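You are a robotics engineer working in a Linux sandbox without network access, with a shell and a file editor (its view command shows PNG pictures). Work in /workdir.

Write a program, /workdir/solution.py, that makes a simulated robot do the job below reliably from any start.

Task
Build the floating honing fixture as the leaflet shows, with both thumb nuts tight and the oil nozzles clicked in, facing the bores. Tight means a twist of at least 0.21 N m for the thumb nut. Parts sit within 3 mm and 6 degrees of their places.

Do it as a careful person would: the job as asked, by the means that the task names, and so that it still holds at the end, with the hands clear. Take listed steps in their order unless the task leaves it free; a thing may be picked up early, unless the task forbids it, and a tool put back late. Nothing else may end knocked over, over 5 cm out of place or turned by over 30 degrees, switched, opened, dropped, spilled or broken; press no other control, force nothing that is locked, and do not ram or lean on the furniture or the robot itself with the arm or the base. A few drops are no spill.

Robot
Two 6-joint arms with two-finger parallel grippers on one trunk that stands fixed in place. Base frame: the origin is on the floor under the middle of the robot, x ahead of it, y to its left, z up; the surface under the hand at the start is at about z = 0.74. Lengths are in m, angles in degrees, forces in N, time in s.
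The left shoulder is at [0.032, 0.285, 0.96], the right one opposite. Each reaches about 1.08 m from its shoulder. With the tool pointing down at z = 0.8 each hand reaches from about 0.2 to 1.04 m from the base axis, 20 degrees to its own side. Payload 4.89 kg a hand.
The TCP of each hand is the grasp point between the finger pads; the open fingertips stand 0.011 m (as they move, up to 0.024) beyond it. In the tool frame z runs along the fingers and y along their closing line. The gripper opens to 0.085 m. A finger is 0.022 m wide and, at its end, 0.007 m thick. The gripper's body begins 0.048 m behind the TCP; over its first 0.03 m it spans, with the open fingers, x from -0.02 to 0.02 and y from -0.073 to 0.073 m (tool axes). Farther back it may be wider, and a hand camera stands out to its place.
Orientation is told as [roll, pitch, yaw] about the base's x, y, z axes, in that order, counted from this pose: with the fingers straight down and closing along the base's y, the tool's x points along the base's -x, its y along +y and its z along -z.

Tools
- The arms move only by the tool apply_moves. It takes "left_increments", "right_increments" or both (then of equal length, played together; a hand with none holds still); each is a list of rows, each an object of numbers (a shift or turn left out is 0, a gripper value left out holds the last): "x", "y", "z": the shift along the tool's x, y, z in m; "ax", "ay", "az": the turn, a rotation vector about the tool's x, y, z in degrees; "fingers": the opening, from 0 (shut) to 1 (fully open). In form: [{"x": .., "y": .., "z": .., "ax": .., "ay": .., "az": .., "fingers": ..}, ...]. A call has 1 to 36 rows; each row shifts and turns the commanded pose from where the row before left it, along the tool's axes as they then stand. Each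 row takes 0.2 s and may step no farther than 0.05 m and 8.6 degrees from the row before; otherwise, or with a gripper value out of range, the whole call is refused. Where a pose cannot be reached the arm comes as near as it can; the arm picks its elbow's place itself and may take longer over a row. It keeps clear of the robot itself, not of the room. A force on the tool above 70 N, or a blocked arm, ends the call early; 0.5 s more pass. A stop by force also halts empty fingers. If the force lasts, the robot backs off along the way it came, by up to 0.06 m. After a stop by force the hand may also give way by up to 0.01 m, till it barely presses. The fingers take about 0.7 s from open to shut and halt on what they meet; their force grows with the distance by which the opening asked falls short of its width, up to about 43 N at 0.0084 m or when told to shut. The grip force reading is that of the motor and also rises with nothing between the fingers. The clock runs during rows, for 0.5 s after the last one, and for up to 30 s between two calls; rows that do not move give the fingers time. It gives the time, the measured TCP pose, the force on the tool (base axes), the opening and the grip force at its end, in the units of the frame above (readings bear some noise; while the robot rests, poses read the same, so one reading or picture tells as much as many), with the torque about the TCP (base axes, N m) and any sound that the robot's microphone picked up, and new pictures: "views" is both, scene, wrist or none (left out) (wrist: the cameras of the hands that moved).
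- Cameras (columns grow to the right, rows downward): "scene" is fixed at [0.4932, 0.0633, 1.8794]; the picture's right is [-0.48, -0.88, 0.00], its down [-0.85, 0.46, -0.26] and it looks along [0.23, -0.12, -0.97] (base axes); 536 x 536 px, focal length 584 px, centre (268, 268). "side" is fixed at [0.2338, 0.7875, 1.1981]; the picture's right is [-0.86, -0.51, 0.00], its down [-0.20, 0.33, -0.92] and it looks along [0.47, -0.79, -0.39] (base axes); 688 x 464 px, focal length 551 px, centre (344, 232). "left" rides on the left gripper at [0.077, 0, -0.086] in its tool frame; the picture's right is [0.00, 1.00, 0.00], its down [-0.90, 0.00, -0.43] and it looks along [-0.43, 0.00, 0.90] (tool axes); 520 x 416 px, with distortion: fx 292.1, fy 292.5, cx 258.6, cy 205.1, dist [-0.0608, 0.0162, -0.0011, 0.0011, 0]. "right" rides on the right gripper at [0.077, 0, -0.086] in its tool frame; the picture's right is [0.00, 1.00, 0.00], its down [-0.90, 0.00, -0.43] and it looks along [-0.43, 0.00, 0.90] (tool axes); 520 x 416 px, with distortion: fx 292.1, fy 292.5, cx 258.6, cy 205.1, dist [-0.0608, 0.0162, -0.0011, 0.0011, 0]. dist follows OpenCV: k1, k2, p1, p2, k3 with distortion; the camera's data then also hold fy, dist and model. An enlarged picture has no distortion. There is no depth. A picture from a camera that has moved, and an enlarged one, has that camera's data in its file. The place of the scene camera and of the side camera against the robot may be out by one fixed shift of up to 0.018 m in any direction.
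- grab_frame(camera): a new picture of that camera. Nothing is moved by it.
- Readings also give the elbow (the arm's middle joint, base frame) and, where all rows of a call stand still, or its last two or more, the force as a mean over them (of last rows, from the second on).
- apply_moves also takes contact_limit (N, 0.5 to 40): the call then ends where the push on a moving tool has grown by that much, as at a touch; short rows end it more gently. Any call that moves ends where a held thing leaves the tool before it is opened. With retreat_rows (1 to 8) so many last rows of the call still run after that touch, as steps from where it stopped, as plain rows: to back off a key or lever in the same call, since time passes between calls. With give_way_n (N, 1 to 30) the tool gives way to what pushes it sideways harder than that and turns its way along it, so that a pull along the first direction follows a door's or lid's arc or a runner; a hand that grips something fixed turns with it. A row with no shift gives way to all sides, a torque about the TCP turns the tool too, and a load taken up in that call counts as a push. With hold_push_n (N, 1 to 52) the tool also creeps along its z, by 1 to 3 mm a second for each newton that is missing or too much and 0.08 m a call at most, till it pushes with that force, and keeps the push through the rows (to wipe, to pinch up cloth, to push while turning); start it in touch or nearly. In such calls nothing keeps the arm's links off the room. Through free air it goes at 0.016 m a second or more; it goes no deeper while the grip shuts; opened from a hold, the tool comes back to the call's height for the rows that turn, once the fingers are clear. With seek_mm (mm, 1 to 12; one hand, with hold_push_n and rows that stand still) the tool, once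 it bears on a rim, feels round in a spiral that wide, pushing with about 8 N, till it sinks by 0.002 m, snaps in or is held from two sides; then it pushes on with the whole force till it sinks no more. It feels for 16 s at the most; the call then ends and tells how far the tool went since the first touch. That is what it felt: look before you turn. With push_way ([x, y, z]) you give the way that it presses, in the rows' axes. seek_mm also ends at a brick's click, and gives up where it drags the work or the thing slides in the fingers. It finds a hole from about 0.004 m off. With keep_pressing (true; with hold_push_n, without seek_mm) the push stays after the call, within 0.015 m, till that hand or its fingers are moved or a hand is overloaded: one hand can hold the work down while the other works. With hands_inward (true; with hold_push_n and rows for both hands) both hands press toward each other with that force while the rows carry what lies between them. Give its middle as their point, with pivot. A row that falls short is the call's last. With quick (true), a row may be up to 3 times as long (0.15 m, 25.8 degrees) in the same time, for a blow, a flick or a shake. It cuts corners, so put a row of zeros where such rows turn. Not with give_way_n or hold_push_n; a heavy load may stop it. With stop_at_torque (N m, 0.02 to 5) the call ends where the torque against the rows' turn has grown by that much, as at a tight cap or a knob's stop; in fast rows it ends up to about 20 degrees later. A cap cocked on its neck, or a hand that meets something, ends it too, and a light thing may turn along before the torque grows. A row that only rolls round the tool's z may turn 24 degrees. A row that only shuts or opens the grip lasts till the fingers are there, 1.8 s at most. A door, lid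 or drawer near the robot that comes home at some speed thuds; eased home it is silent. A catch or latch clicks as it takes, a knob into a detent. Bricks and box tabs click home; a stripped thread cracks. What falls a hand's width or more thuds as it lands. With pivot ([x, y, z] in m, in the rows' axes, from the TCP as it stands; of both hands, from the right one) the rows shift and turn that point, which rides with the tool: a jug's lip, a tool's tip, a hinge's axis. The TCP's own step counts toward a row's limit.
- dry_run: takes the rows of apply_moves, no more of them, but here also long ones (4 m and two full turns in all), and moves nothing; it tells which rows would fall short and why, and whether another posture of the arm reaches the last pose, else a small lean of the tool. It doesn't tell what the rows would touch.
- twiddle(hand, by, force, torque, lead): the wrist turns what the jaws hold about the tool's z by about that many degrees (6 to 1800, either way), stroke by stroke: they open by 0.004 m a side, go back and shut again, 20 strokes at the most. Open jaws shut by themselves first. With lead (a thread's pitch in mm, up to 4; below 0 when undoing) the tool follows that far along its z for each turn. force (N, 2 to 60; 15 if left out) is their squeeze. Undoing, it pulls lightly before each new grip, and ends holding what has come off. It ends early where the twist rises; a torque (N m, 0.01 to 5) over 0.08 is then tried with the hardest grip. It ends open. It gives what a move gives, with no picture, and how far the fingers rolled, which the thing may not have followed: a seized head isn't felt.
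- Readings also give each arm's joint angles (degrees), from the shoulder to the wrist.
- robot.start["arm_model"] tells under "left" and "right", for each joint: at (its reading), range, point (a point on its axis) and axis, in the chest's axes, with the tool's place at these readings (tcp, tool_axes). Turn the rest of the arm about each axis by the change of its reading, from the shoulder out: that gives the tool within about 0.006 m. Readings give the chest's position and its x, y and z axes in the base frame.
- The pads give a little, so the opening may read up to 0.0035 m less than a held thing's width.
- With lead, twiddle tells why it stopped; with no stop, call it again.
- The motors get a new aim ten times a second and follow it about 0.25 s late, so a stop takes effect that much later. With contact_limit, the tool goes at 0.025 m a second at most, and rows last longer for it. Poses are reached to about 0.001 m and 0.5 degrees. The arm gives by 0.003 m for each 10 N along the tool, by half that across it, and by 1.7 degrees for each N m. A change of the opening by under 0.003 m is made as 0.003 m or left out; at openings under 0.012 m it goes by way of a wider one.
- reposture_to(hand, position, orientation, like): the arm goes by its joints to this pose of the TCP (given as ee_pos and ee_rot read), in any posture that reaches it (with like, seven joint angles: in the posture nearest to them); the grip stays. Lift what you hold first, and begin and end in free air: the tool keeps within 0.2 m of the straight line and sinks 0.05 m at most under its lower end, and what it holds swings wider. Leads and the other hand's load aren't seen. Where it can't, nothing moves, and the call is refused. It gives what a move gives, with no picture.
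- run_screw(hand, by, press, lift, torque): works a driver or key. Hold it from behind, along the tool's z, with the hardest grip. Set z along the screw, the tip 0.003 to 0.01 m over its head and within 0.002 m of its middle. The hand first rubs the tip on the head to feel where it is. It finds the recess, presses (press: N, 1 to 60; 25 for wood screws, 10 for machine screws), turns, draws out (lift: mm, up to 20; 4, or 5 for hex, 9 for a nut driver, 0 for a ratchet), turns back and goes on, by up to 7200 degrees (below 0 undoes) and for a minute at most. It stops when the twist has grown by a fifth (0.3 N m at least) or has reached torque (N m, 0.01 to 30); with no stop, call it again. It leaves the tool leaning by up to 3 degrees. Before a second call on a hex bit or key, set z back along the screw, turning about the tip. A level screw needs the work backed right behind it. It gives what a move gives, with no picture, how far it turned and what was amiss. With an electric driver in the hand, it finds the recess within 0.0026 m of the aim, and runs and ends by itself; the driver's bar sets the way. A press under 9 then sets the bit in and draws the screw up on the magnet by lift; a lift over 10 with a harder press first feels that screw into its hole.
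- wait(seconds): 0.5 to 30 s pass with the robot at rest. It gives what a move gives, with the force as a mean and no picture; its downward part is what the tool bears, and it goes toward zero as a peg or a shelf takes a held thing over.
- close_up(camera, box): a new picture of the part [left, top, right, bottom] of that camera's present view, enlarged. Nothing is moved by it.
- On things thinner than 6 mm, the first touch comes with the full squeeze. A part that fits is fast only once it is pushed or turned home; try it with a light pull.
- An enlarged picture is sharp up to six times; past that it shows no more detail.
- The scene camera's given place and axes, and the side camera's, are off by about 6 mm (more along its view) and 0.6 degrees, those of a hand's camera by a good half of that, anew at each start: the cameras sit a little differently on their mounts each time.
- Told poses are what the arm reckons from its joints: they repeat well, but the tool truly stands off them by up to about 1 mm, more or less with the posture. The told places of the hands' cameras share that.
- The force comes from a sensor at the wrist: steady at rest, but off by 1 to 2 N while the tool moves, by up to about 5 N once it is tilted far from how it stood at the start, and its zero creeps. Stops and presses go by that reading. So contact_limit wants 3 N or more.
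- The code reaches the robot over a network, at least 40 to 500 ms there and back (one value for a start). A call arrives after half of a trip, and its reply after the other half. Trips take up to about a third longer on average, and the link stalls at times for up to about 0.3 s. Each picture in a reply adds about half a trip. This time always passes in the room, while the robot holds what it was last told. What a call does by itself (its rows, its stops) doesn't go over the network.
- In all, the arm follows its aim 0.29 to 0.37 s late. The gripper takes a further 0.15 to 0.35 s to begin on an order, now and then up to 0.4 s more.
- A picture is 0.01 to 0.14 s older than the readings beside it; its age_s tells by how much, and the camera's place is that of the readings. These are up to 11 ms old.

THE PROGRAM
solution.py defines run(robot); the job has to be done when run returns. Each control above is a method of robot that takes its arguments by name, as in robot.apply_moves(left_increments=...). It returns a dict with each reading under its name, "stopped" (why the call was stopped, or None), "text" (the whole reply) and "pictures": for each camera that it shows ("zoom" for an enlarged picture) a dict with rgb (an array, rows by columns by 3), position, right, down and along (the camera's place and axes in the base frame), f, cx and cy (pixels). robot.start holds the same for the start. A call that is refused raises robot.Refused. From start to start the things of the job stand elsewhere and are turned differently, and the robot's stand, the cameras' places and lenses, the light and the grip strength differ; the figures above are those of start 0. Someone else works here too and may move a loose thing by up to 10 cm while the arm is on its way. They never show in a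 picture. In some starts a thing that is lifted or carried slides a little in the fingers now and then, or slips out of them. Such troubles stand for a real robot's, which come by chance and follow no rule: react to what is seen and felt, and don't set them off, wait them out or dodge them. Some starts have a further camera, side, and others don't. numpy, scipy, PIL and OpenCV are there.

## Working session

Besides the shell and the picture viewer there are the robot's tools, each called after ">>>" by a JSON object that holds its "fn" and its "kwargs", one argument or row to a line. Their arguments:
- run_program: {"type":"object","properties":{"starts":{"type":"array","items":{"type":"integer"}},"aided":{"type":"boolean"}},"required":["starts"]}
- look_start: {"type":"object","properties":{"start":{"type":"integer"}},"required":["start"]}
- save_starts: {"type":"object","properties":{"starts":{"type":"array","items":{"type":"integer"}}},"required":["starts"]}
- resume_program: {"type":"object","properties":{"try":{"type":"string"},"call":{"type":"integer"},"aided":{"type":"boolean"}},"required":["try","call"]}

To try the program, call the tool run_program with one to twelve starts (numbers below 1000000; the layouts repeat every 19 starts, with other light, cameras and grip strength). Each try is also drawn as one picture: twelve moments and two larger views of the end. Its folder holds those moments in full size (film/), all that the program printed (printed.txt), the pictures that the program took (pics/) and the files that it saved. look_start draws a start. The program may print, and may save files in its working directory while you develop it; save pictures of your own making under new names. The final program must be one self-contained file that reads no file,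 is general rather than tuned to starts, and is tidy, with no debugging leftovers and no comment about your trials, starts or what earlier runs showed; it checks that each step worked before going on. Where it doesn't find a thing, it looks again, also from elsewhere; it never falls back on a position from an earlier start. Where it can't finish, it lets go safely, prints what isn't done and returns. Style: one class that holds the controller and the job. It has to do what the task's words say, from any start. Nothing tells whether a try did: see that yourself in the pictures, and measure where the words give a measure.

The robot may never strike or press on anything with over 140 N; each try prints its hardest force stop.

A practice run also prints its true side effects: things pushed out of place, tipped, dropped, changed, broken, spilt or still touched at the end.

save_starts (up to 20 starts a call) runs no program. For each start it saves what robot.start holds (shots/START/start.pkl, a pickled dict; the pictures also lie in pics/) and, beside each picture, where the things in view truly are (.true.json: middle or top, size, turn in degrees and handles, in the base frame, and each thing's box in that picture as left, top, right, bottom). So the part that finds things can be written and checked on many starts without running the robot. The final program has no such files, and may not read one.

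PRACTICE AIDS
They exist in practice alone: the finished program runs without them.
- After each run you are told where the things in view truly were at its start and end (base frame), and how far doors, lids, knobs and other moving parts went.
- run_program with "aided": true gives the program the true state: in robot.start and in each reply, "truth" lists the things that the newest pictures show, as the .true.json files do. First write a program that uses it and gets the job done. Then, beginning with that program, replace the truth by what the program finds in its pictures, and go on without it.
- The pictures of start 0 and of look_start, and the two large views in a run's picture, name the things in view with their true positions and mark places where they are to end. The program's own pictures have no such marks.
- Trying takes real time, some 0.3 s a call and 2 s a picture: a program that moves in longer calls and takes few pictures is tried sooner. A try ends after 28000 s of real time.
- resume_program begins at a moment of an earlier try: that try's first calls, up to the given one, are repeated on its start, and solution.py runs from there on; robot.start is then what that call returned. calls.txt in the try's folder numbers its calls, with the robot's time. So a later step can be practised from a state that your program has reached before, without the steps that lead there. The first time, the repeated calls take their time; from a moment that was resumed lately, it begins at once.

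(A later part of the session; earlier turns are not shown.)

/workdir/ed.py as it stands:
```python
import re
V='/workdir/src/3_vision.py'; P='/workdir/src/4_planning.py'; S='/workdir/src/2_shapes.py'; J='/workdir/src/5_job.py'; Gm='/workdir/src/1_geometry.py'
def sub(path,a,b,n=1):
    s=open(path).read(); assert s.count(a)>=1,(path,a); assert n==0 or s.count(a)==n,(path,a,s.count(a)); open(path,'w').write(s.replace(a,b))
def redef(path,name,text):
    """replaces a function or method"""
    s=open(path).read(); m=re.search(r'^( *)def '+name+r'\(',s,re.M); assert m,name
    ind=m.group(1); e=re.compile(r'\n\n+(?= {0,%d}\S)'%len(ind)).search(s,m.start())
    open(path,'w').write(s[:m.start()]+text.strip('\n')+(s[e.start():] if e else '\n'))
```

```bash
cd /workdir && cat build.sh && wc -l src/*.py && cat e7.py | head -80
```

```text
#!/bin/bash
cd /workdir; cat src/[0-9]*.py > main.py; cp main.py solution.py
for f in "$@"; do cat $f >> solution.py; done
   153 src/1_geometry.py
   217 src/2_shapes.py
   395 src/3_vision.py
   522 src/4_planning.py
   814 src/5_job.py
  2101 total
from ed import *
sub(P,"TILTS = (0, 10, 20, 30, 40, 50, -10, -20)","TILTS = (0, 10, 20, 30, 40, 50, 62, -10, -20)")
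sub(P,"(tilt < 0) + (slant / 2.5) ** 2","(tilt < 0) + 25 * (tilt > 50) + (slant / 2.5) ** 2")
sub(P,"if tool[2, 2] < -0.55 and (","if tool[2, 2] < -0.45 and (")
sub(J,'''        if not plans and not covers and part.kind == "bridge":
''','''        if not plans and not covers and part.measured:
            narrow = Record(**{**vars(ground), "wide": ground.easy})
            plans = [plan_of(pick.cost + 40, hand, part, pick)
                     for hand in HANDS for pick in self.pick_options(hand, part, narrow).values()]
        if not plans and not covers and part.kind == "bridge":
''')
```

```bash
cd /workdir && cat src/1_geometry.py src/2_shapes.py
```

```text
"""Builds the floating honing fixture that the leaflet shows.

Parts are found by their colours and located by fitting their outlines to camera pictures. Grips
are chosen by a search that knows the reach of the arms and the shape of the hands.
Lengths are in millimetres, angles in degrees; a pose is a 4 x 4 matrix in the base frame.
"""
from functools import lru_cache
from itertools import product
from types import SimpleNamespace as Record

import cv2
import numpy as np
from scipy.spatial.transform import Rotation

# ---------------------------------------------------------------------------------------------
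# Poses and solids
# ---------------------------------------------------------------------------------------------

X, Y, Z = np.eye(3)


def frame(at=(0, 0, 0), turn=(0, 0, 0)):
    """The pose at a point, turned by a rotation vector."""
    pose = np.eye(4)
    pose[:3, :3] = cv2.Rodrigues(np.radians(np.array(turn, float)))[0]
    pose[:3, 3] = at
    return pose


def spin(axis, angle):
    return frame(turn=np.multiply(axis, angle))


def inverse(pose):
    result = np.eye(4)
    result[:3, :3] = pose[:3, :3].T
    result[:3, 3] = -pose[:3, 3] @ pose[:3, :3]
    return result


def carry(pose, points):
    return np.asarray(points, float) @ pose[:3, :3].T + pose[:3, 3]


def shifted(pose, by):
    return frame(by) @ pose


def turned_about(pose, turn, pivot):
    return frame(pivot, turn) @ shifted(pose, -np.asarray(pivot))


def turn_of(pose):
    return Rotation.from_matrix(pose[:3, :3]).as_rotvec(degrees=True)


def apart(pose, other):
    """How far two poses are apart, a degree counting as two millimetres."""
    cosine = np.clip(((pose[:3, :3] * other[:3, :3]).sum() - 1) / 2, -1, 1)
    return max(norm(pose[:3, 3] - other[:3, 3]), 2 * np.degrees(np.arccos(cosine)))


def norm(vectors):
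    return np.linalg.norm(vectors, axis=-1)


def unit(vectors):
    return np.asarray(vectors, float) / np.maximum(norm(vectors), 1e-9)[..., None]


def angle_between(a, b):
    return np.degrees(np.arctan2(norm(np.cross(a, b)), np.dot(a, b)))


def swing(a, b):
    """The shortest turn that takes direction a to direction b."""
    return unit(np.cross(a, b)) * angle_between(a, b)


def wrapped(angle, period=360.0):
    return (angle + period / 2) % period - period / 2


def heading(direction):
    return np.degrees(np.arctan2(direction[1], direction[0]))


def spread(reach, step):
    """Evenly spaced values from -reach to reach, zero among them."""
    count = int(reach / step)
    return np.arange(-count, count + 1) * float(step)


def grid(xs, ys, zs=(0.0,)):
    return np.stack(np.meshgrid(xs, ys, zs, indexing="ij"), -1).reshape(-1, 3).astype(float)


def box(low, high, pose=np.eye(4)):
    return pose, np.array(low, float), np.array(high, float)


def tube(inner, outer, bottom, top, pose=np.eye(4)):
    """A solid round the z axis of its pose; its bounds are (radius, height)."""
    return pose, np.array([inner or -outer, bottom], float), np.array([outer, top], float)


def along(start, end):
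    """The pose at start whose z axis points to end, and the length between them."""
    way = np.subtract(end, start)
    return frame(start, swing(Z, way + 1e-6 * Y)), norm(way)


def rod(start, end, radius):
    pose, length = along(start, end)
    return tube(0, radius, 0, length, pose)


def placed(solids, pose):
    return [(pose @ own, low, high) for own, low, high in solids]


def distance(solids, points):
    """Signed distance of each point from the nearest of the solids."""
    nearest = np.full(len(points), 1e3)
    for pose, low, high in solids:
        local = (points - pose[:3, 3]) @ pose[:3, :3]
        if len(low) == 2:
            local = np.column_stack([np.hypot(local[:, 0], local[:, 1]), local[:, 2]])
        beyond = np.maximum(low - local, local - high).T
        outside = np.sqrt((np.maximum(beyond, 0) ** 2).sum(0))
        nearest = np.minimum(nearest, outside + np.minimum(np.maximum.reduce(beyond), 0))
    return nearest


def shell(solids, gap):
    """Points on the surfaces of the solids, about gap apart."""
    clouds = []
    for pose, low, high in solids:
        if len(low) == 2:
            low = np.maximum(low, [0, -np.inf])
        ticks = [np.linspace(a, b, int(np.ceil((b - a) / gap)) + 1) for a, b in zip(low, high)]
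        nodes = np.stack(np.meshgrid(*ticks), -1).reshape(-1, len(low))
        nodes = nodes[((nodes == low) | (nodes == high)).any(1)]
        if len(low) == 2:
            nodes = np.vstack([r * spokes(1 + int(6.3 * r / gap)) + z * Z for r, z in nodes])
        clouds.append(carry(pose, nodes))
    return np.vstack(clouds)


def spokes(count):
    angles = (np.arange(count) + 0.5) * 2 * np.pi / count
    return np.column_stack([np.cos(angles), np.sin(angles), np.zeros(count)])


# ---------------------------------------------------------------------------------------------
# What the things look like
#
# edges: rows of (point, tangent, normal of one face, normal of the other face)
# rods: (start, end, radius at start, radius at end), seen by their two outlines
# skin: rows of (point, normal, colour)
# ---------------------------------------------------------------------------------------------

OTHER, WOOD, GREY, BLUE, ORANGE, BRASS = 0, 1, 2, 4, 8, 16


def rows_of(*columns):
    return np.hstack(np.broadcast_arrays(*[np.atleast_2d(column) for column in columns])).astype(float)


def tinted(points, normals, colour):
    return np.column_stack([rows_of(points, normals), np.full(len(points), colour)])


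def circles(profile, centre=(0, 0, 0), gap=3.0):
    """Edges at the inner corners of a (radius, height) profile that runs up the outside first."""
    faces = unit(np.diff(profile, axis=0))
    edges = []
    for (radius, height), before, after in zip(profile[1:-1], faces, faces[1:]):
        out = spokes(max(20, int(6.3 * radius / gap)))
        edges.append(rows_of(radius * out + height * Z + centre, np.cross(Z, out),
                             before[1] * out - before[0] * Z, after[1] * out - after[0] * Z))
    return np.vstack(edges)


def line(start, end, normal, other_normal, gap=3.0):
    way = np.subtract(end, start)
    count = max(3, int(norm(way) / gap))
    return rows_of(start + (np.arange(count)[:, None] + 0.5) / count * way, unit(way), normal, other_normal)


def rectangle(x0, x1, y0, y1, height, gap=3.0):
    corners = np.array([(x0, y0, height), (x1, y0, height), (x1, y1, height), (x0, y1, height)], float)
    return np.vstack([line(a, b, Z, unit(np.cross(b - a, Z)), gap)
                      for a, b in zip(corners, np.roll(corners, -1, 0))])


def countersink(x, y, height, radius, chamfer):
    profile = [(radius + 5, height), (radius + chamfer, height), (radius, height - chamfer), (radius, height - 5)]
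    return circles(profile, (x, y, 0), 2.0)


def surround(edges, gap):
    """Skin that asks for bare table just outside a rectangle."""
    return tinted((edges[:, :3] + gap * edges[:, 9:])[::3], Z, WOOD)


def shape_of(edges, skin, solids, rods=(), middle=None, **more):
    cloud = shell(solids, 2.0)
    middle = (cloud.min(0) + cloud.max(0)) / 2 if middle is None else middle
    return Record(edges=np.vstack(edges), skin=np.vstack(skin), solids=solids, rods=rods, cloud=cloud,
                  middle=middle, extent=norm(cloud - middle).max(), **more)


def lathe_skin(profile, colour):
    skin = []
    for a, b in zip(np.array(profile, float), np.array(profile[1:], float)):
        length, face, out = norm(b - a), unit(b - a), spokes(24)
        if length >= 2:
            for share in (np.arange(np.ceil(length / 6)) + 0.5) / np.ceil(length / 6):
                radius, height = a + share * (b - a)
                skin.append(tinted(radius * out + height * Z, face[1] * out - face[0] * Z, colour))
    return np.vstack(skin)


def lathe_part(profile, colour, solids, marks=()):
    closed = profile + profile[:2]
    walls = [((0, 0, a[1]), (0, 0, b[1]), a[0], b[0]) for a, b in zip(profile, profile[1:])
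             if a[0] == b[0] and b[1] > a[1]]
    radius, height = np.max(profile, axis=0)
    return shape_of([circles(closed), *marks], [lathe_skin(closed[:-1], colour)], solids, walls,
                    colour=colour, radius=radius, height=height, marks=marks)


def unmarked(shape):
    """A round part without the edges that depend on how it is turned."""
    marks = sum(map(len, getattr(shape, "marks", ())))
    return Record(**{**vars(shape), "edges": shape.edges[:len(shape.edges) - marks]})


def washer(inner, outer, height, inner_chamfer, outer_chamfer):
    i, o = inner_chamfer, outer_chamfer
    return [(outer - o, 0), (outer, o), (outer, height - o), (outer - o, height),
            (inner + i, height), (inner, height - i), (inner, i), (inner + i, 0)]


def plain_part(inner, outer, height, colour):
    return lathe_part(washer(inner, outer, height, 0.95, 0.9), colour, [tube(inner, outer, 0, height)])


def slots(way, inner, outer):
    """The rims of the two slots across the underside of a ring."""
    side = np.cross(Z, way) * 4.3
    return [line(s * (inner + 1) * way + t * side, s * (outer - 1.3) * way + t * side, -Z, -Z, 0.5)
            for s, t in product((-1, 1), repeat=2)]


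def ring_shape():
    """The tabs lie along x, the slots under the ring along y."""
    tabs = [rectangle(a, b, -3, 3, 16, 1.0) for a, b in ((19.7, 26.4), (-26.4, -19.7))]
    flanks = [line((s * 20.3, t * 4, height), (s * 26, t * 4, height), t * Y, normal, 1.0)
              for s in (-1, 1) for t in (-1, 1) for height, normal in ((15, unit(t * Y + Z)), (12, t * Y))]
    solids = [tube(19.4, 27, 0, 12), box((19.5, -4, 12), (26.5, 4, 16)), box((-26.5, -4, 12), (-19.5, 4, 16))]
    return lathe_part(washer(19.4, 27, 12, 0.85, 0.6), BRASS, solids, tabs + flanks + slots(Y, 19.1, 27))


def nest_shape():
    """The white marks, and the slots under them, lie along x."""
    profile = [(26, 0), (27, 1), (27, 17), (26, 18), (23.75, 18), (22.45, 16.7), (22.45, 10.1),
               (15.55, 10.1), (14.7, 9.25), (14.7, 0)]
    marks = [rectangle(a, b, -1.6, 1.6, 18, 0.5) for a, b in ((23.6, 25.8), (-25.8, -23.6))]
    solids = [tube(15, 27, 0, 10), tube(22.3, 27, 8, 18)]
    return lathe_part(profile, GREY, solids, marks + slots(X, 15, 27))


def nut_shape():
    profile = [(8.4, 0), (9, 0.6), (9, 6), (15.2, 6), (15.8, 6.7), (15.8, 19.3), (15.2, 20),
               (5.4, 20), (4.2, 18.8), (4.2, 0)]
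    return lathe_part(profile, GREY, [tube(4.2, 9, 0, 8), tube(4.2, 16, 6, 20)])


def nozzle_shape():
    """It stands on the tip of its pin, with the spout along x."""
    stem = [(0, 0), (2.9, 0), (3.9, 1), (3.9, 10), (5.85, 10), (6.85, 11), (6.85, 73.5)]
    head = [(6.85, 73.5), (7, 73.5), (8, 74.5), (8, 91), (7, 92), (0, 92)]
    root, bend, tip = np.array([(8.5, 0, 83.5), (16, 0, 81.35), (30.2, 0, 77.45)])
    rods = [(a * Z, b * Z, radius, radius) for a, b, radius in ((1, 10, 3.9), (11.5, 73.5, 6.85), (75, 91, 8))]
    rods += [(root, bend, 4.35, 4.35), (bend, tip, 4.35, 2.0)]
    axis, length = along(bend, tip)
    spout = carry(axis, np.vstack([(4.6 - 2.4 * share) * spokes(24) + share * length * Z
                                   for share in np.linspace(0.2, 0.95, 16)]))
    skin = [lathe_skin(stem, BRASS), lathe_skin(head, ORANGE)]
    skin += [tinted(np.linspace(root, tip, 19)[1:-2] + 2 * side, side, ORANGE) for side in (Y, -Y, Z)]
    solids = [tube(0, 4, 0, 12), tube(0, 7, 10, 76), tube(0, 8, 74, 92), rod(root, bend, 4.4), rod(bend, tip, 2.8)]
    return shape_of([circles(stem + head[1:], gap=2.0)], skin, solids, rods, 46 * Z, colour=ORANGE, spout=spout)


def bridge_shape():
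    """It lies along y, like the base plate."""
    outline = rectangle(-23.6, 23.6, -107.6, 107.6, 12, 2.0)
    holes = [countersink(0, s * y, 12, r, 1.0) for y, r in ((BORE_Y, 15.5), (STUD_Y, 4.5)) for s in (-1, 1)]
    foot = rectangle(-24, 24, -108, 108, 0.4, 4.0)
    foot[:, 6:9] = foot[:, 9:]
    face = np.vstack([grid((-20, 20), spread(104, 8), (12,)), grid(spread(14, 7), (-72, -10, 0, 10, 72), (12,))])
    return shape_of([outline, foot, *holes], [tinted(face, Z, BLUE)], [box((-24, -108, 0), (24, 108, 12))],
                    colour=BLUE, height=12)


def plate_shape():
    """The origin lies on the top face between the bores; x points to the nozzle holes."""
    outline = rectangle(-45, 70, -125, 125, 0)
    edges, rods, solids = [outline], [], [box((-45, -125, -PLATE_HEIGHT), (70, 125, 0))]
    for s in (-1, 1):
        edges += [countersink(0, s * BORE_Y, 0, 18.7, 1.3), countersink(NOZZLE_X, s * BORE_Y, 0, 4.3, 1.0)]
        rods.append(((0, s * STUD_Y, 3), (0, s * STUD_Y, 50), 4, 4))
        solids.append(tube(0, 4, 0, STUD_HEIGHT, frame((0, s * STUD_Y, 0))))
        solids += [tube(0, 6, 0, 5, frame((x, s * 113, 0))) for x in (-33, 58)]
        solids += [box((-4, -3, 0), (4, 3, 4), frame((0, s * BORE_Y + key, 0))) for key in (-24, 24)]
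    skin = [tinted(grid((-36, 30, 62), spread(105, 15)), Z, GREY), surround(outline, 22)]
    return shape_of(edges, skin, solids, rods)


def rest_shape():
    outline = rectangle(-25, 25, -85, 85, 3)
    bars = [(s * 68 - 6, s * 68 + 6) for s in (-1, 1)]
    solids = [box((-25, -85, 0), (25, 85, 3))] + [box((-25, a, 0), (25, b, 16)) for a, b in bars]
    skin = [tinted(grid((-16, 0, 16), spread(72, 12), (3,)), Z, GREY), surround(outline, 14)]
    return shape_of([outline] + [rectangle(-25, 25, a, b, 16) for a, b in bars], skin, solids)


def holder_shape():
    outline = rectangle(-15, 15, -45, 45, 15)
    edges = [outline, rectangle(-12, 12, 45, 67, 3), rectangle(-12, 12, -67, -45, 3)]
    solids = [box((-15, -45, 0), (15, 45, 15)), box((-12, -67, 0), (12, 67, 3))]
    solids += [tube(0, 5, 0, 7, frame((0, s * 56, 0))) for s in (-1, 1)]
    skin = [tinted(grid((-8, 8), spread(60, 10), (9,)), Z, GREY), surround(rectangle(-15, 15, -67, 67, 3), 14)]
    return shape_of(edges, skin, solids)


def leaflet_shape():
    """The board leans back from its lower edge, which lies along y."""
    lean = frame((0, 0, 12), -58.5 * Y)
    outline = rectangle(0, 297, -210, 210, 0, 8.0)
    edges = np.hstack([carry(lean, outline[:, :3])] + [outline[:, i:i + 3] @ lean[:3, :3].T for i in (3, 6, 9)])
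    margin = carry(lean, np.vstack([grid((8,), spread(200, 20)), grid(range(20, 200, 20), (-202, 202))]))
    outside = np.vstack([grid((-14,), spread(200, 20)), grid((0, 15), (-235, 235))])
    skin = [tinted(margin, lean[:3, 2], GREY), tinted(outside, Z, WOOD)]
    solids = [box((-10, -216, -2), (303, 216, 0), lean)]
    return shape_of([edges], skin, solids)


PLATE_HEIGHT, STUD_HEIGHT = 20.0, 66.0
BORE_Y, STUD_Y, NOZZLE_X = 37.0, 92.0, 50.0

SHAPES = {
    "guide sleeve": plain_part(14.5, 18.5, 19, BRASS),
    "float ring": ring_shape(),
    "nest": nest_shape(),
    "bushing": plain_part(14.0, 22, 20, GREY),
    "spacer": plain_part(4.3, 10, 43, GREY),
    "bridge": bridge_shape(),
    "thumb nut": nut_shape(),
    "nozzle": nozzle_shape(),
    "plate": plate_shape(),
    "rest": rest_shape(),
    "holder": holder_shape(),
    "leaflet": leaflet_shape(),
}

ONE_WAY_UP = ("float ring", "nest", "thumb nut")
NOZZLE_SIDES = [spin(X, side * 89.1) @ spin(Z, -side * 10) for side in (1, -1)]
```

```bash
cd /workdir && cat src/3_vision.py
```

```text
# ---------------------------------------------------------------------------------------------
# Pictures
# ---------------------------------------------------------------------------------------------


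def told_pose(picture):
    pose = frame(1000 * np.asarray(picture["position"]))
    axes = np.column_stack([picture["right"], picture["down"], picture["along"]])
    pose[:3, :3] = Rotation.from_matrix(axes).as_matrix()
    return pose


def mosaic(tiles):
    """One picture from equally enlarged parts of a camera's view."""
    centre = np.max([(tile["cx"], tile["cy"]) for tile in tiles], axis=0)
    corners = np.rint([centre - (tile["cx"], tile["cy"]) for tile in tiles]).astype(int)
    height, width = tiles[0]["rgb"].shape[:2]
    rgb = np.zeros((corners[:, 1].max() + height, corners[:, 0].max() + width, 3), np.uint8)
    for tile, (left, top) in zip(tiles, corners):
        rgb[top:top + height, left:left + width] = tile["rgb"]
    return dict(tiles[0], rgb=rgb, cx=centre[0], cy=centre[1])


def chroma_of(rgb):
    """Log ratios red to green and green to blue: they change little with shade and exposure."""
    logs = np.log(cv2.GaussianBlur(rgb.astype(np.float32), (0, 0), 0.8) + 4)
    return np.dstack([logs[..., 0] - logs[..., 1], logs[..., 1] - logs[..., 2]])


def wood_chroma(rgb):
    """The commonest warm chroma in a picture that shows much of the bench."""
    values = chroma_of(rgb)[rgb.max(2) < 250]
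    values = values[values[:, 1] > np.percentile(values[:, 1], 90) - 0.1]
    return np.median(values, axis=0)


def colours_of(rgb, wood):
    """Colour flags for each pixel; glare may be either metal."""
    red, yellow = np.moveaxis(chroma_of(rgb) - wood, 2, 0)
    tests = [(red < -0.33) & (yellow < -0.36),
             (red > 0.3) & (red > 0.85 * yellow),
             (yellow > 0.14) | (yellow - red > 0.19),
             red + yellow < -0.24,
             (abs(red) < 0.12) & (abs(yellow) < 0.16)]
    flags, green = np.select(tests, [BLUE, ORANGE, BRASS, GREY, WOOD], OTHER), rgb[..., 1]
    glare = green > np.clip(1.35 * np.median(np.append(green[flags == WOOD], 255)), 205, 238)
    return (flags | (BRASS | GREY) * glare).astype(np.uint8)


def has_colour(view, points, colours):
    return pixel_values(view.colours, project(view, points), OTHER) & colours > 0


def colour_match(view, points, colours):
    """Like has_colour, but brass that shines in the colour of the wood counts for something."""
    seen = pixel_values(view.colours, project(view, points), OTHER)
    return np.maximum(seen & colours > 0, 0.4 * ((seen == WOOD) & (colours == BRASS)))


def view_of(picture, pose, wood, blockers=()):
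    """A distortion-free picture, made ready for measuring. blockers are solids that hide things;
    noise is the slope of tone that the camera's grain alone makes at each pixel."""
    logs = np.log(cv2.GaussianBlur(picture["rgb"].astype(np.float32), (0, 0), 0.6) + 12)
    tone = logs @ np.array([[0.33, 1.6, 0], [0.34, -1.6, 1.2], [0.33, 0, -1.2]], np.float32)
    level = np.exp(cv2.GaussianBlur(tone[..., 0], (0, 0), 2))
    noise = np.median(norm(tone[::4, 2:] - tone[::4, :-2]) / 2 * level[::4, 1:-1]) / level
    return Record(pose=pose, f=picture["f"], centre=np.array([picture["cx"], picture["cy"]]) - 0.5,
                  tone=tone, noise=noise, colours=colours_of(picture["rgb"], wood), blockers=list(blockers),
                  claimed=np.zeros(logs.shape[:2], np.uint8), grains={})


def project(view, points):
    local = carry(inverse(view.pose), points)
    return view.centre + view.f * local[..., :2] / np.maximum(local[..., 2:], 1.0)


def in_picture(view, pixels, margin=1):
    height, width = view.colours.shape
    return ((pixels >= margin) & (pixels < (width - 1 - margin, height - 1 - margin))).all(-1)


def pixel_values(image, pixels, fill):
    column, row = np.moveaxis(np.rint(pixels).astype(int), -1, 0)
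    inside = (column >= 0) & (row >= 0) & (column < image.shape[1]) & (row < image.shape[0])
    values = image[row * inside, column * inside]
    values[~inside] = fill
    return values


def pixel_size(view, point):
    return max(carry(inverse(view.pose), point)[2], 1.0) / view.f


def unhidden(points, eye, solids):
    """Which of the points are seen from the eye, past the solids."""
    ways, lengths = unit(eye - points), np.minimum(norm(eye - points) - 25, 400)
    gone, seen = np.full(len(points), 1.0), np.ones(len(points), bool)
    for _ in range(24):
        open_rays = np.flatnonzero(seen & (gone < lengths))
        if not len(open_rays):
            break
        gaps = distance(solids, points[open_rays] + gone[open_rays, None] * ways[open_rays])
        seen[open_rays] = gaps > -0.6
        gone[open_rays] += np.maximum(gaps, 0) + 1.2
    return seen


def facing_edges(shape, pose, eye):
    """Points and tangents, in the base frame, of the edges and outlines that face the eye."""
    eye = carry(inverse(pose), eye)
    sight = unit(eye - shape.edges[:, :3])
    facing = np.maximum((sight * shape.edges[:, 6:9]).sum(1), (sight * shape.edges[:, 9:]).sum(1)) > 0.05
    edges = [shape.edges[facing]]
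    for start, end, first, last in shape.rods:
        axis = unit(np.subtract(end, start))
        across = eye - start - np.dot(eye - start, axis) * axis
        if norm(across) > 1.3 * max(first, last):
            cosine = max(first, last) / norm(across)
            for side in (-1, 1):
                out = cosine * unit(across) + side * np.sqrt(1 - cosine ** 2) * np.cross(axis, unit(across))
                edges.append(line(start + first * out, end + last * out, out, out, 1.5))
    edges = np.vstack(edges)
    return carry(pose, edges[:, :3]), edges[:, 3:6] @ pose[:3, :3].T


def facing_skin(shape, pose, eye):
    """Skin points that show their own colour, and not the mirrored table, with these colours."""
    points, normals = carry(pose, shape.skin[:, :3]), shape.skin[:, 3:6] @ pose[:3, :3].T
    sight = unit(eye - points)
    cosine = (sight * normals).sum(1)
    shown = (cosine > 0.3) & (2 * cosine * normals[:, 2] - sight[:, 2] > -0.2)
    return points[shown], shape.skin[shown, 6].astype(np.uint8)


def picture_normals(view, points, tangents):
    ways = unit(project(view, points + 0.1 * tangents) - project(view, points))
    return np.column_stack([-ways[:, 1], ways[:, 0]])


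def grain_of(view, pixels):
    """Edge directions, as doubled angles, of the picture shrunk by about that many pixels."""
    level = max(0, round(2 * np.log2(pixels)))
    if level not in view.grains:
        scale = 2 ** (-level / 2)
        small = cv2.resize(view.tone, None, fx=scale, fy=scale, interpolation=cv2.INTER_AREA)
        du, dv = (cv2.Sobel(small, cv2.CV_32F, *order, scale=1 / 8) for order in ((1, 0), (0, 1)))
        uu, uv, vv = (du * du).sum(2), (du * dv).sum(2), (dv * dv).sum(2)
        fresh = 1 - cv2.resize(view.claimed.astype(np.float32), small.shape[1::-1], interpolation=cv2.INTER_AREA)
        doubled = np.dstack([uu - vv, 2 * uv]) * (fresh / (uu + vv + 0.08 ** 2))[..., None]
        view.grains[level] = cv2.GaussianBlur(doubled, (0, 0), 0.6), scale
    return view.grains[level]


def scan(shape, pose, shifts, view, blur):
    """How well the shape matches the picture at each shift of the pose, to within about blur."""
    eye = view.pose[:3, 3]
    centred = shifted(pose, shifts.mean(0))
    shifts = (shifts - shifts.mean(0))[:, None]
    points, tangents = (part[::1 + len(part) // 200] for part in facing_edges(shape, centred, eye))
    skin, colours = (part[::1 + len(part) // 100] for part in facing_skin(shape, centred, eye))
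    if not len(points) or not len(skin):
        return np.zeros(len(shifts))
    nu, nv = picture_normals(view, points, tangents).T
    grain, scale = grain_of(view, blur / pixel_size(view, centred[:3, 3]))
    seen = pixel_values(grain, (project(view, points + shifts) + 0.5) * scale - 0.5, 0)
    lined_up = (seen[..., 0] * (nu * nu - nv * nv) + seen[..., 1] * 2 * nu * nv).mean(1)
    coloured = colour_match(view, skin + shifts, colours).mean(1)
    return np.maximum(lined_up, 0) * (0.15 + 0.85 * coloured)


def visible_edges(shape, pose, view):
    points, tangents = facing_edges(shape, pose, view.pose[:3, 3])
    pixels = project(view, points)
    keep = in_picture(view, pixels, 3) & (pixel_values(view.claimed, pixels, 0) == 0)
    keep[keep] = unhidden(points[keep], view.pose[:3, 3], placed(shape.solids, pose) + view.blockers)
    return carry(inverse(pose), points[keep]), tangents[keep] @ pose[:3, :3]


def edge_offsets(view, points, tangents, width, faint=0.06):
    """For each model point: its picture normal, the pixels along it to the edges within about
    width pixels, and how much to trust that. An edge whose slope is just faint counts half."""
    normals = picture_normals(view, points, tangents)
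    step = max(0.5, width / 3)
    ticks = spread(2.5 * width + 3 * step, step)
    pixels = project(view, points)
    taps = (pixels[:, None] + ticks[:, None] * normals[:, None]).astype(np.float32)
    sideways = (normals[:, None, ::-1] * (1, -1)).astype(np.float32)
    tone = sum(cv2.remap(view.tone, taps + k * sideways, None, cv2.INTER_LINEAR, borderMode=cv2.BORDER_REPLICATE)
               for k in (-1.5, 0, 1.5)) / 3
    slope = norm(tone[:, 2:] - tone[:, :-2]) / min(2 * step, 2.5)
    before, peak, after = slope[:, :-2], slope[:, 1:-1], slope[:, 2:]
    is_peak = (peak > before) & (peak >= after)
    places = ticks[2:-2] + step * is_peak * (after - before) / np.maximum(4 * peak - 2 * before - 2 * after, 1e-6)
    power = np.maximum(peak ** 2 - (1.5 * pixel_values(view.noise, pixels, 0)[:, None]) ** 2, 0)
    weights = is_peak * power / (power + faint ** 2) * np.exp(-0.5 * (places / width) ** 2)
    total = weights.sum(1)
    return normals, (weights * places).sum(1) / (total + 1e-9), total / (total + 0.25)


def fit(shape, pose, views, slack, blur=1.5, axes=None, mount_slack=None):
    """Moves the pose till the shape's edges lie on those in the views.

    slack tells how far it may be off, along and about the axes (its own if left out). With
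    mount_slack, one common error of the views' cameras is fitted as well, and taken out of them.
    """
    axes = (pose if axes is None else axes)[:3, :3]
    stiffness = 1 / np.concatenate([slack, mount_slack or [1e-4] * 6]) ** 2
    start, pivot, cameras = pose, carry(pose, shape.middle), [view.pose for view in views]
    finest = [max(0.9 * pixel_size(view, pivot), 0.15) for view in views]
    change = np.zeros(12)
    for stage, width in enumerate(np.geomspace(blur, min(*finest, blur), 6)):
        if stage % 3 == 0:
            models = [visible_edges(shape, pose, view) for view in views]
        for _ in range(3):
            matrix, pull = np.diag(stiffness), -stiffness * change
            for view, (points, tangents), fine in zip(views, models, finest):
                if len(points):
                    points, tangents = carry(pose, points), tangents @ pose[:3, :3].T
                    pixels = max(width, fine) / pixel_size(view, pivot)
                    normals, offsets, trust = edge_offsets(view, points, tangents, pixels)
                    local = carry(inverse(view.pose), points)
                    depth = local[:, 2:]
                    sight = np.hstack([normals, -(normals * local[:, :2]).sum(1)[:, None] / depth]) * view.f / depth
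                    push = sight @ view.pose[:3, :3].T @ axes
                    arm = (points - carry(pose, shape.middle)) @ axes
                    rates = np.hstack([push, np.radians(np.cross(arm, push)),
                                       -sight, -np.radians(np.cross(local, sight))])
                    weighted = rates.T * trust / (2 * pixels) ** 2
                    matrix += weighted @ rates
                    pull += 1.4 * weighted @ offsets
            change += np.linalg.solve(matrix, pull)
            pose = shifted(turned_about(start, axes @ change[3:6], pivot), axes @ change[:3])
            if mount_slack:
                for view, camera in zip(views, cameras):
                    view.pose = camera @ frame(change[6:9], change[9:])
    return Record(pose=pose, mount=frame(change[6:9], change[9:]), **judge(shape, pose, views))


def judge(shape, pose, views):
    """The shares of the visible edges and skin that the views bear out, and of the edges in sight."""
    trusts, matches, facing = [[0.0]], [[False]], 1
    for view in views:
        eye = view.pose[:3, 3]
        points, tangents = visible_edges(shape, pose, view)
        facing += len(facing_edges(shape, pose, eye)[0])
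        if len(points):
            width = max(0.7, 0.2 / pixel_size(view, pose[:3, 3]))
            trusts.append(edge_offsets(view, carry(pose, points), tangents @ pose[:3, :3].T, width)[2])
        skin, colours = facing_skin(shape, pose, eye)
        keep = in_picture(view, project(view, skin)) & unhidden(skin, eye, placed(shape.solids, pose) + view.blockers)
        matches.append(colour_match(view, skin[keep], colours[keep]))
    trusts = np.concatenate(trusts)
    support, colour = np.mean(trusts) / 0.8, np.mean(np.concatenate(matches))
    return dict(support=support, colour=colour, sight=len(trusts) / facing, merit=support * (0.3 + 0.7 * colour))


def search(shape, poses, shifts, view, blur, slack, tries=2, axes=None):
    """Scans the poses at all shifts and fits the most promising ones; gives the fits, best first."""
    if not len(shifts):
        return []
    scores = np.zeros((len(poses), len(shifts)))
    cell = max(60, 0.2 * norm(view.pose[:3, 3] - shifts.mean(0) - poses[0][:3, 3]))
    cells = np.unique((shifts - shifts.min(0)) // cell, axis=0, return_inverse=True)[1]
    for index in range(cells.max() + 1):
        scores[:, cells == index] = [scan(shape, pose, shifts[cells == index], view, blur) for pose in poses]
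    fits, least = [], 0.35 * scores.max()
    while len(fits) < tries and scores.max() > least:
        which, where = np.unravel_index(scores.argmax(), scores.shape)
        fits.append(fit(shape, shifted(poses[which], shifts[where]), [view], slack, blur, axes))
        alike = [norm(turn_of(inverse(poses[which]) @ pose)) < 20 for pose in poses]
        scores[np.ix_(alike, norm(shifts - shifts[where]) < 4 * blur)] = 0
    return sorted(fits, key=lambda result: -result.merit)


def spots_of(view, colour, area, lift, radius, least):
    """The points of the area over which, at that lift, the colour has at least that share."""
    if not len(area):
        return area
    size = 1 + 2 * int(radius / pixel_size(view, area.mean(0)))
    shares = cv2.blur((view.colours & colour > 0).astype(np.float32), (size, size))
    return area[pixel_values(shares, project(view, area + lift * Z), 0) > least]


def blank(view, cloud, shape):
    """Wipes a shape's colours from the view where its cloud lies, so that they are not found twice."""
    pixels = project(view, cloud)
    column, row = np.rint(pixels[in_picture(view, pixels)]).astype(int).T
    mask = np.zeros_like(view.colours)
    mask[row, column] = np.bitwise_or.reduce(shape.skin[:, 6].astype(np.uint8))
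    size = 1 + 2 * int(1.5 / pixel_size(view, cloud.mean(0)))
    view.colours &= ~cv2.dilate(mask, np.ones((size, size)))


def claim(view, shapes_and_poses, margin):
    """Marks the edges of known things in the view, so that they bear out nothing else."""
    claimed = view.claimed.copy()
    for shape, pose in shapes_and_poses:
        points, tangents = visible_edges(shape, pose, view)
        ends = [project(view, carry(pose, points + side * 2 * tangents)) for side in (-1, 1)]
        thickness = int(np.clip(2 * margin / pixel_size(view, pose[:3, 3]), 2, 60))
        cv2.polylines(claimed, list(np.rint(np.stack(ends, 1)).astype(np.int32)), False, 1, thickness)
    view.claimed, view.grains = claimed, {}


def turn_to_marks(shape, pose, view):
    """Turns a round part about its axis till its tabs, marks or slots match."""
    width = max(0.8, 0.3 / pixel_size(view, pose[:3, 3]))
    on_top = carry(inverse(pose), view.pose[:3, 3])[2] > 0
    marks = Record(edges=np.vstack([mark for mark in shape.marks if (mark[0, 2] > 0) == on_top]), rods=())

    def score(turned):
        points, tangents = facing_edges(marks, turned, view.pose[:3, 3])
        radial = abs((unit(np.cross(pose[:3, 2], points - pose[:3, 3])) * tangents).sum(1)) < 0.7
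        if not radial.any():
            return 0.0
        trust = edge_offsets(view, points, tangents, width, faint=0.3)[2]
        return np.mean(trust[radial]) * np.mean(trust)

    return max((pose @ spin(Z, angle) for angle in np.arange(0, 180, 1.5)), key=score)


def turn_to_spout(pose, view):
    """Turns a nozzle about its axis till its spout matches: finely where it is seen from beyond
    its head, and from the side only if the spout is clearly elsewhere."""
    eye = carry(inverse(pose), view.pose[:3, 3])
    from_top = eye[2] > 92 + 2 * abs(eye[1])
    angles = spread(40, 0.5) if from_top else np.arange(0, 360, 15)
    spouts = np.array([carry(spin(Z, angle), SHAPES["nozzle"].spout) for angle in angles])
    orange = has_colour(view, carry(pose, spouts), ORANGE)
    if from_top:
        shares = orange.mean(1)
        return pose @ spin(Z, np.median(angles[shares >= 0.85 * shares.max()]))
    beside_head = norm(np.cross(spouts - 83 * Z, unit(eye - 83 * Z))) > 10
    scores = (beside_head * (2 * orange - 1)).mean(1) + 0.01 * spouts.mean(1) @ pose[2, :3]
    return pose if scores[0] > scores.max() - 0.6 else pose @ spin(Z, angles[scores.argmax()])


def laid(shape, pose):
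    """The pose moved so that the shape is over the origin and rests on z = 0."""
    return shifted(pose, -carry(pose, shape.middle) * (1, 1, 0) - carry(pose, shape.cloud)[:, 2].min() * Z)


def resting_poses(kind, manner):
    """The ways in which a part is on a flat top: "standing" as it is laid out, "lying" on any of
    its sides, or "leaning" on something."""
    shape = SHAPES[kind]
    if kind == "nozzle":
        pitches, step = ((-35, -15, 15, 35), 9) if manner == "leaning" else ((0,), 6)
        return [frame(8 * Z, yaw * Z) @ spin(X, pitch) @ side @ frame(-83 * Z)
                for side, pitch, yaw in product(NOZZLE_SIDES, pitches, range(0, 360, step))]
    if kind == "bridge":
        leans = [(8, 0, 0), (16, 0, 0), (0, 25, 0)] if manner == "leaning" else [(0, 0, 0)]
        poses = [spin(Z, yaw) @ frame(turn=lean) for lean in leans for yaw in range(0, 360 if any(lean) else 180, 4)]
    else:
        tilts = {"standing": (0,), "lying": (0, 90, 180), "leaning": (17, 34, 51, 70, 110, 135, 160)}[manner]
        poses = [spin(Z, yaw) @ spin(X, tilt) for tilt in tilts if tilt <= 90 or kind in ONE_WAY_UP
                 for yaw in np.linspace(0, 360, 1 + int(25 * np.sin(np.radians(tilt))), endpoint=False)]
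    return [laid(shape, pose) for pose in poses]


def find_parts(kind, view, area, manner):
    """Fits of all that looks like a part of this kind on the area, a set of points 2 mm apart."""
    shape, poses = unmarked(SHAPES[kind]), resting_poses(kind, manner)
    if kind == "bridge" or manner == "leaning":
        area = area[((area[:, :2] - area[0, :2]) % 4 == 0).all(1)]
    if kind == "bridge":
        return search(shape, poses, spots_of(view, BLUE, area, 12, 45, 0.3), view, 5.0, [8, 8, 12, 12, 15, 5], 3)
    if kind == "nozzle":
        fits = search(shape, poses, spots_of(view, ORANGE, area, 8, 5, 0.7), view, 3.0, [5, 5, 5, 6, 6, 12], 6)
        in_holes = [frame(-6 * Z, yaw * Z) for yaw in range(0, 360, 12)]
        spots = spots_of(view, ORANGE, area[area[:, 2] > area[:, 2].min() + 9], 80, 5, 0.7)
        return fits + search(shape, in_holes, spots, view, 3.0, [4, 4, 3, 2, 2, 8])
    spots = spots_of(view, shape.colour, area, shape.height / 2, shape.radius, 0.15 if manner == "standing" else 0.06)
    blur, slack = (3.0, [4, 4, 3, 9, 9, 4]) if manner == "leaning" else (2.0, [3, 3, 2, 4, 4, 4])
    return search(shape, poses, spots, view, blur, slack, 6)


def find_again(kind, view, pose):
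    """Fits of a part that is somewhere near a pose, however it may lie."""
    shape = unmarked(SHAPES[kind])
    anchor = 83 * Z if kind == "nozzle" else shape.middle
    poses = resting_poses(kind, "lying") + resting_poses(kind, "leaning")
    poses = [shifted(each, carry(pose, anchor) - carry(each, anchor)) for each in poses]
    shifts = grid(spread(28, 3.5), spread(28, 3.5), (-24, -12, 0, 12, 24, 36))
    if kind in ("nozzle", "bridge"):
        shifts = shifts[has_colour(view, carry(pose, anchor) + shifts, shape.colour)]
    fits = search(shape, poses, shifts, view, 3.5, [4, 4, 8, 10, 10, 10], 8, np.eye(4))
    return [fit(shape, found.pose, [view], [2, 2, 4, 5, 5, 5], 1.5, np.eye(4)) for found in fits[:4]]


def find_plate(view, table):
    area = grid(range(480, 1100, 5), range(-450, 451, 5), (table + PLATE_HEIGHT,))
    return search(SHAPES["plate"], [spin(Z, yaw) for yaw in spread(60, 4)], spots_of(view, GREY, area, 0, 50, 0.6),
                  view, 5.0, [8, 8, 15, 0.5, 0.5, 4], 3)
```

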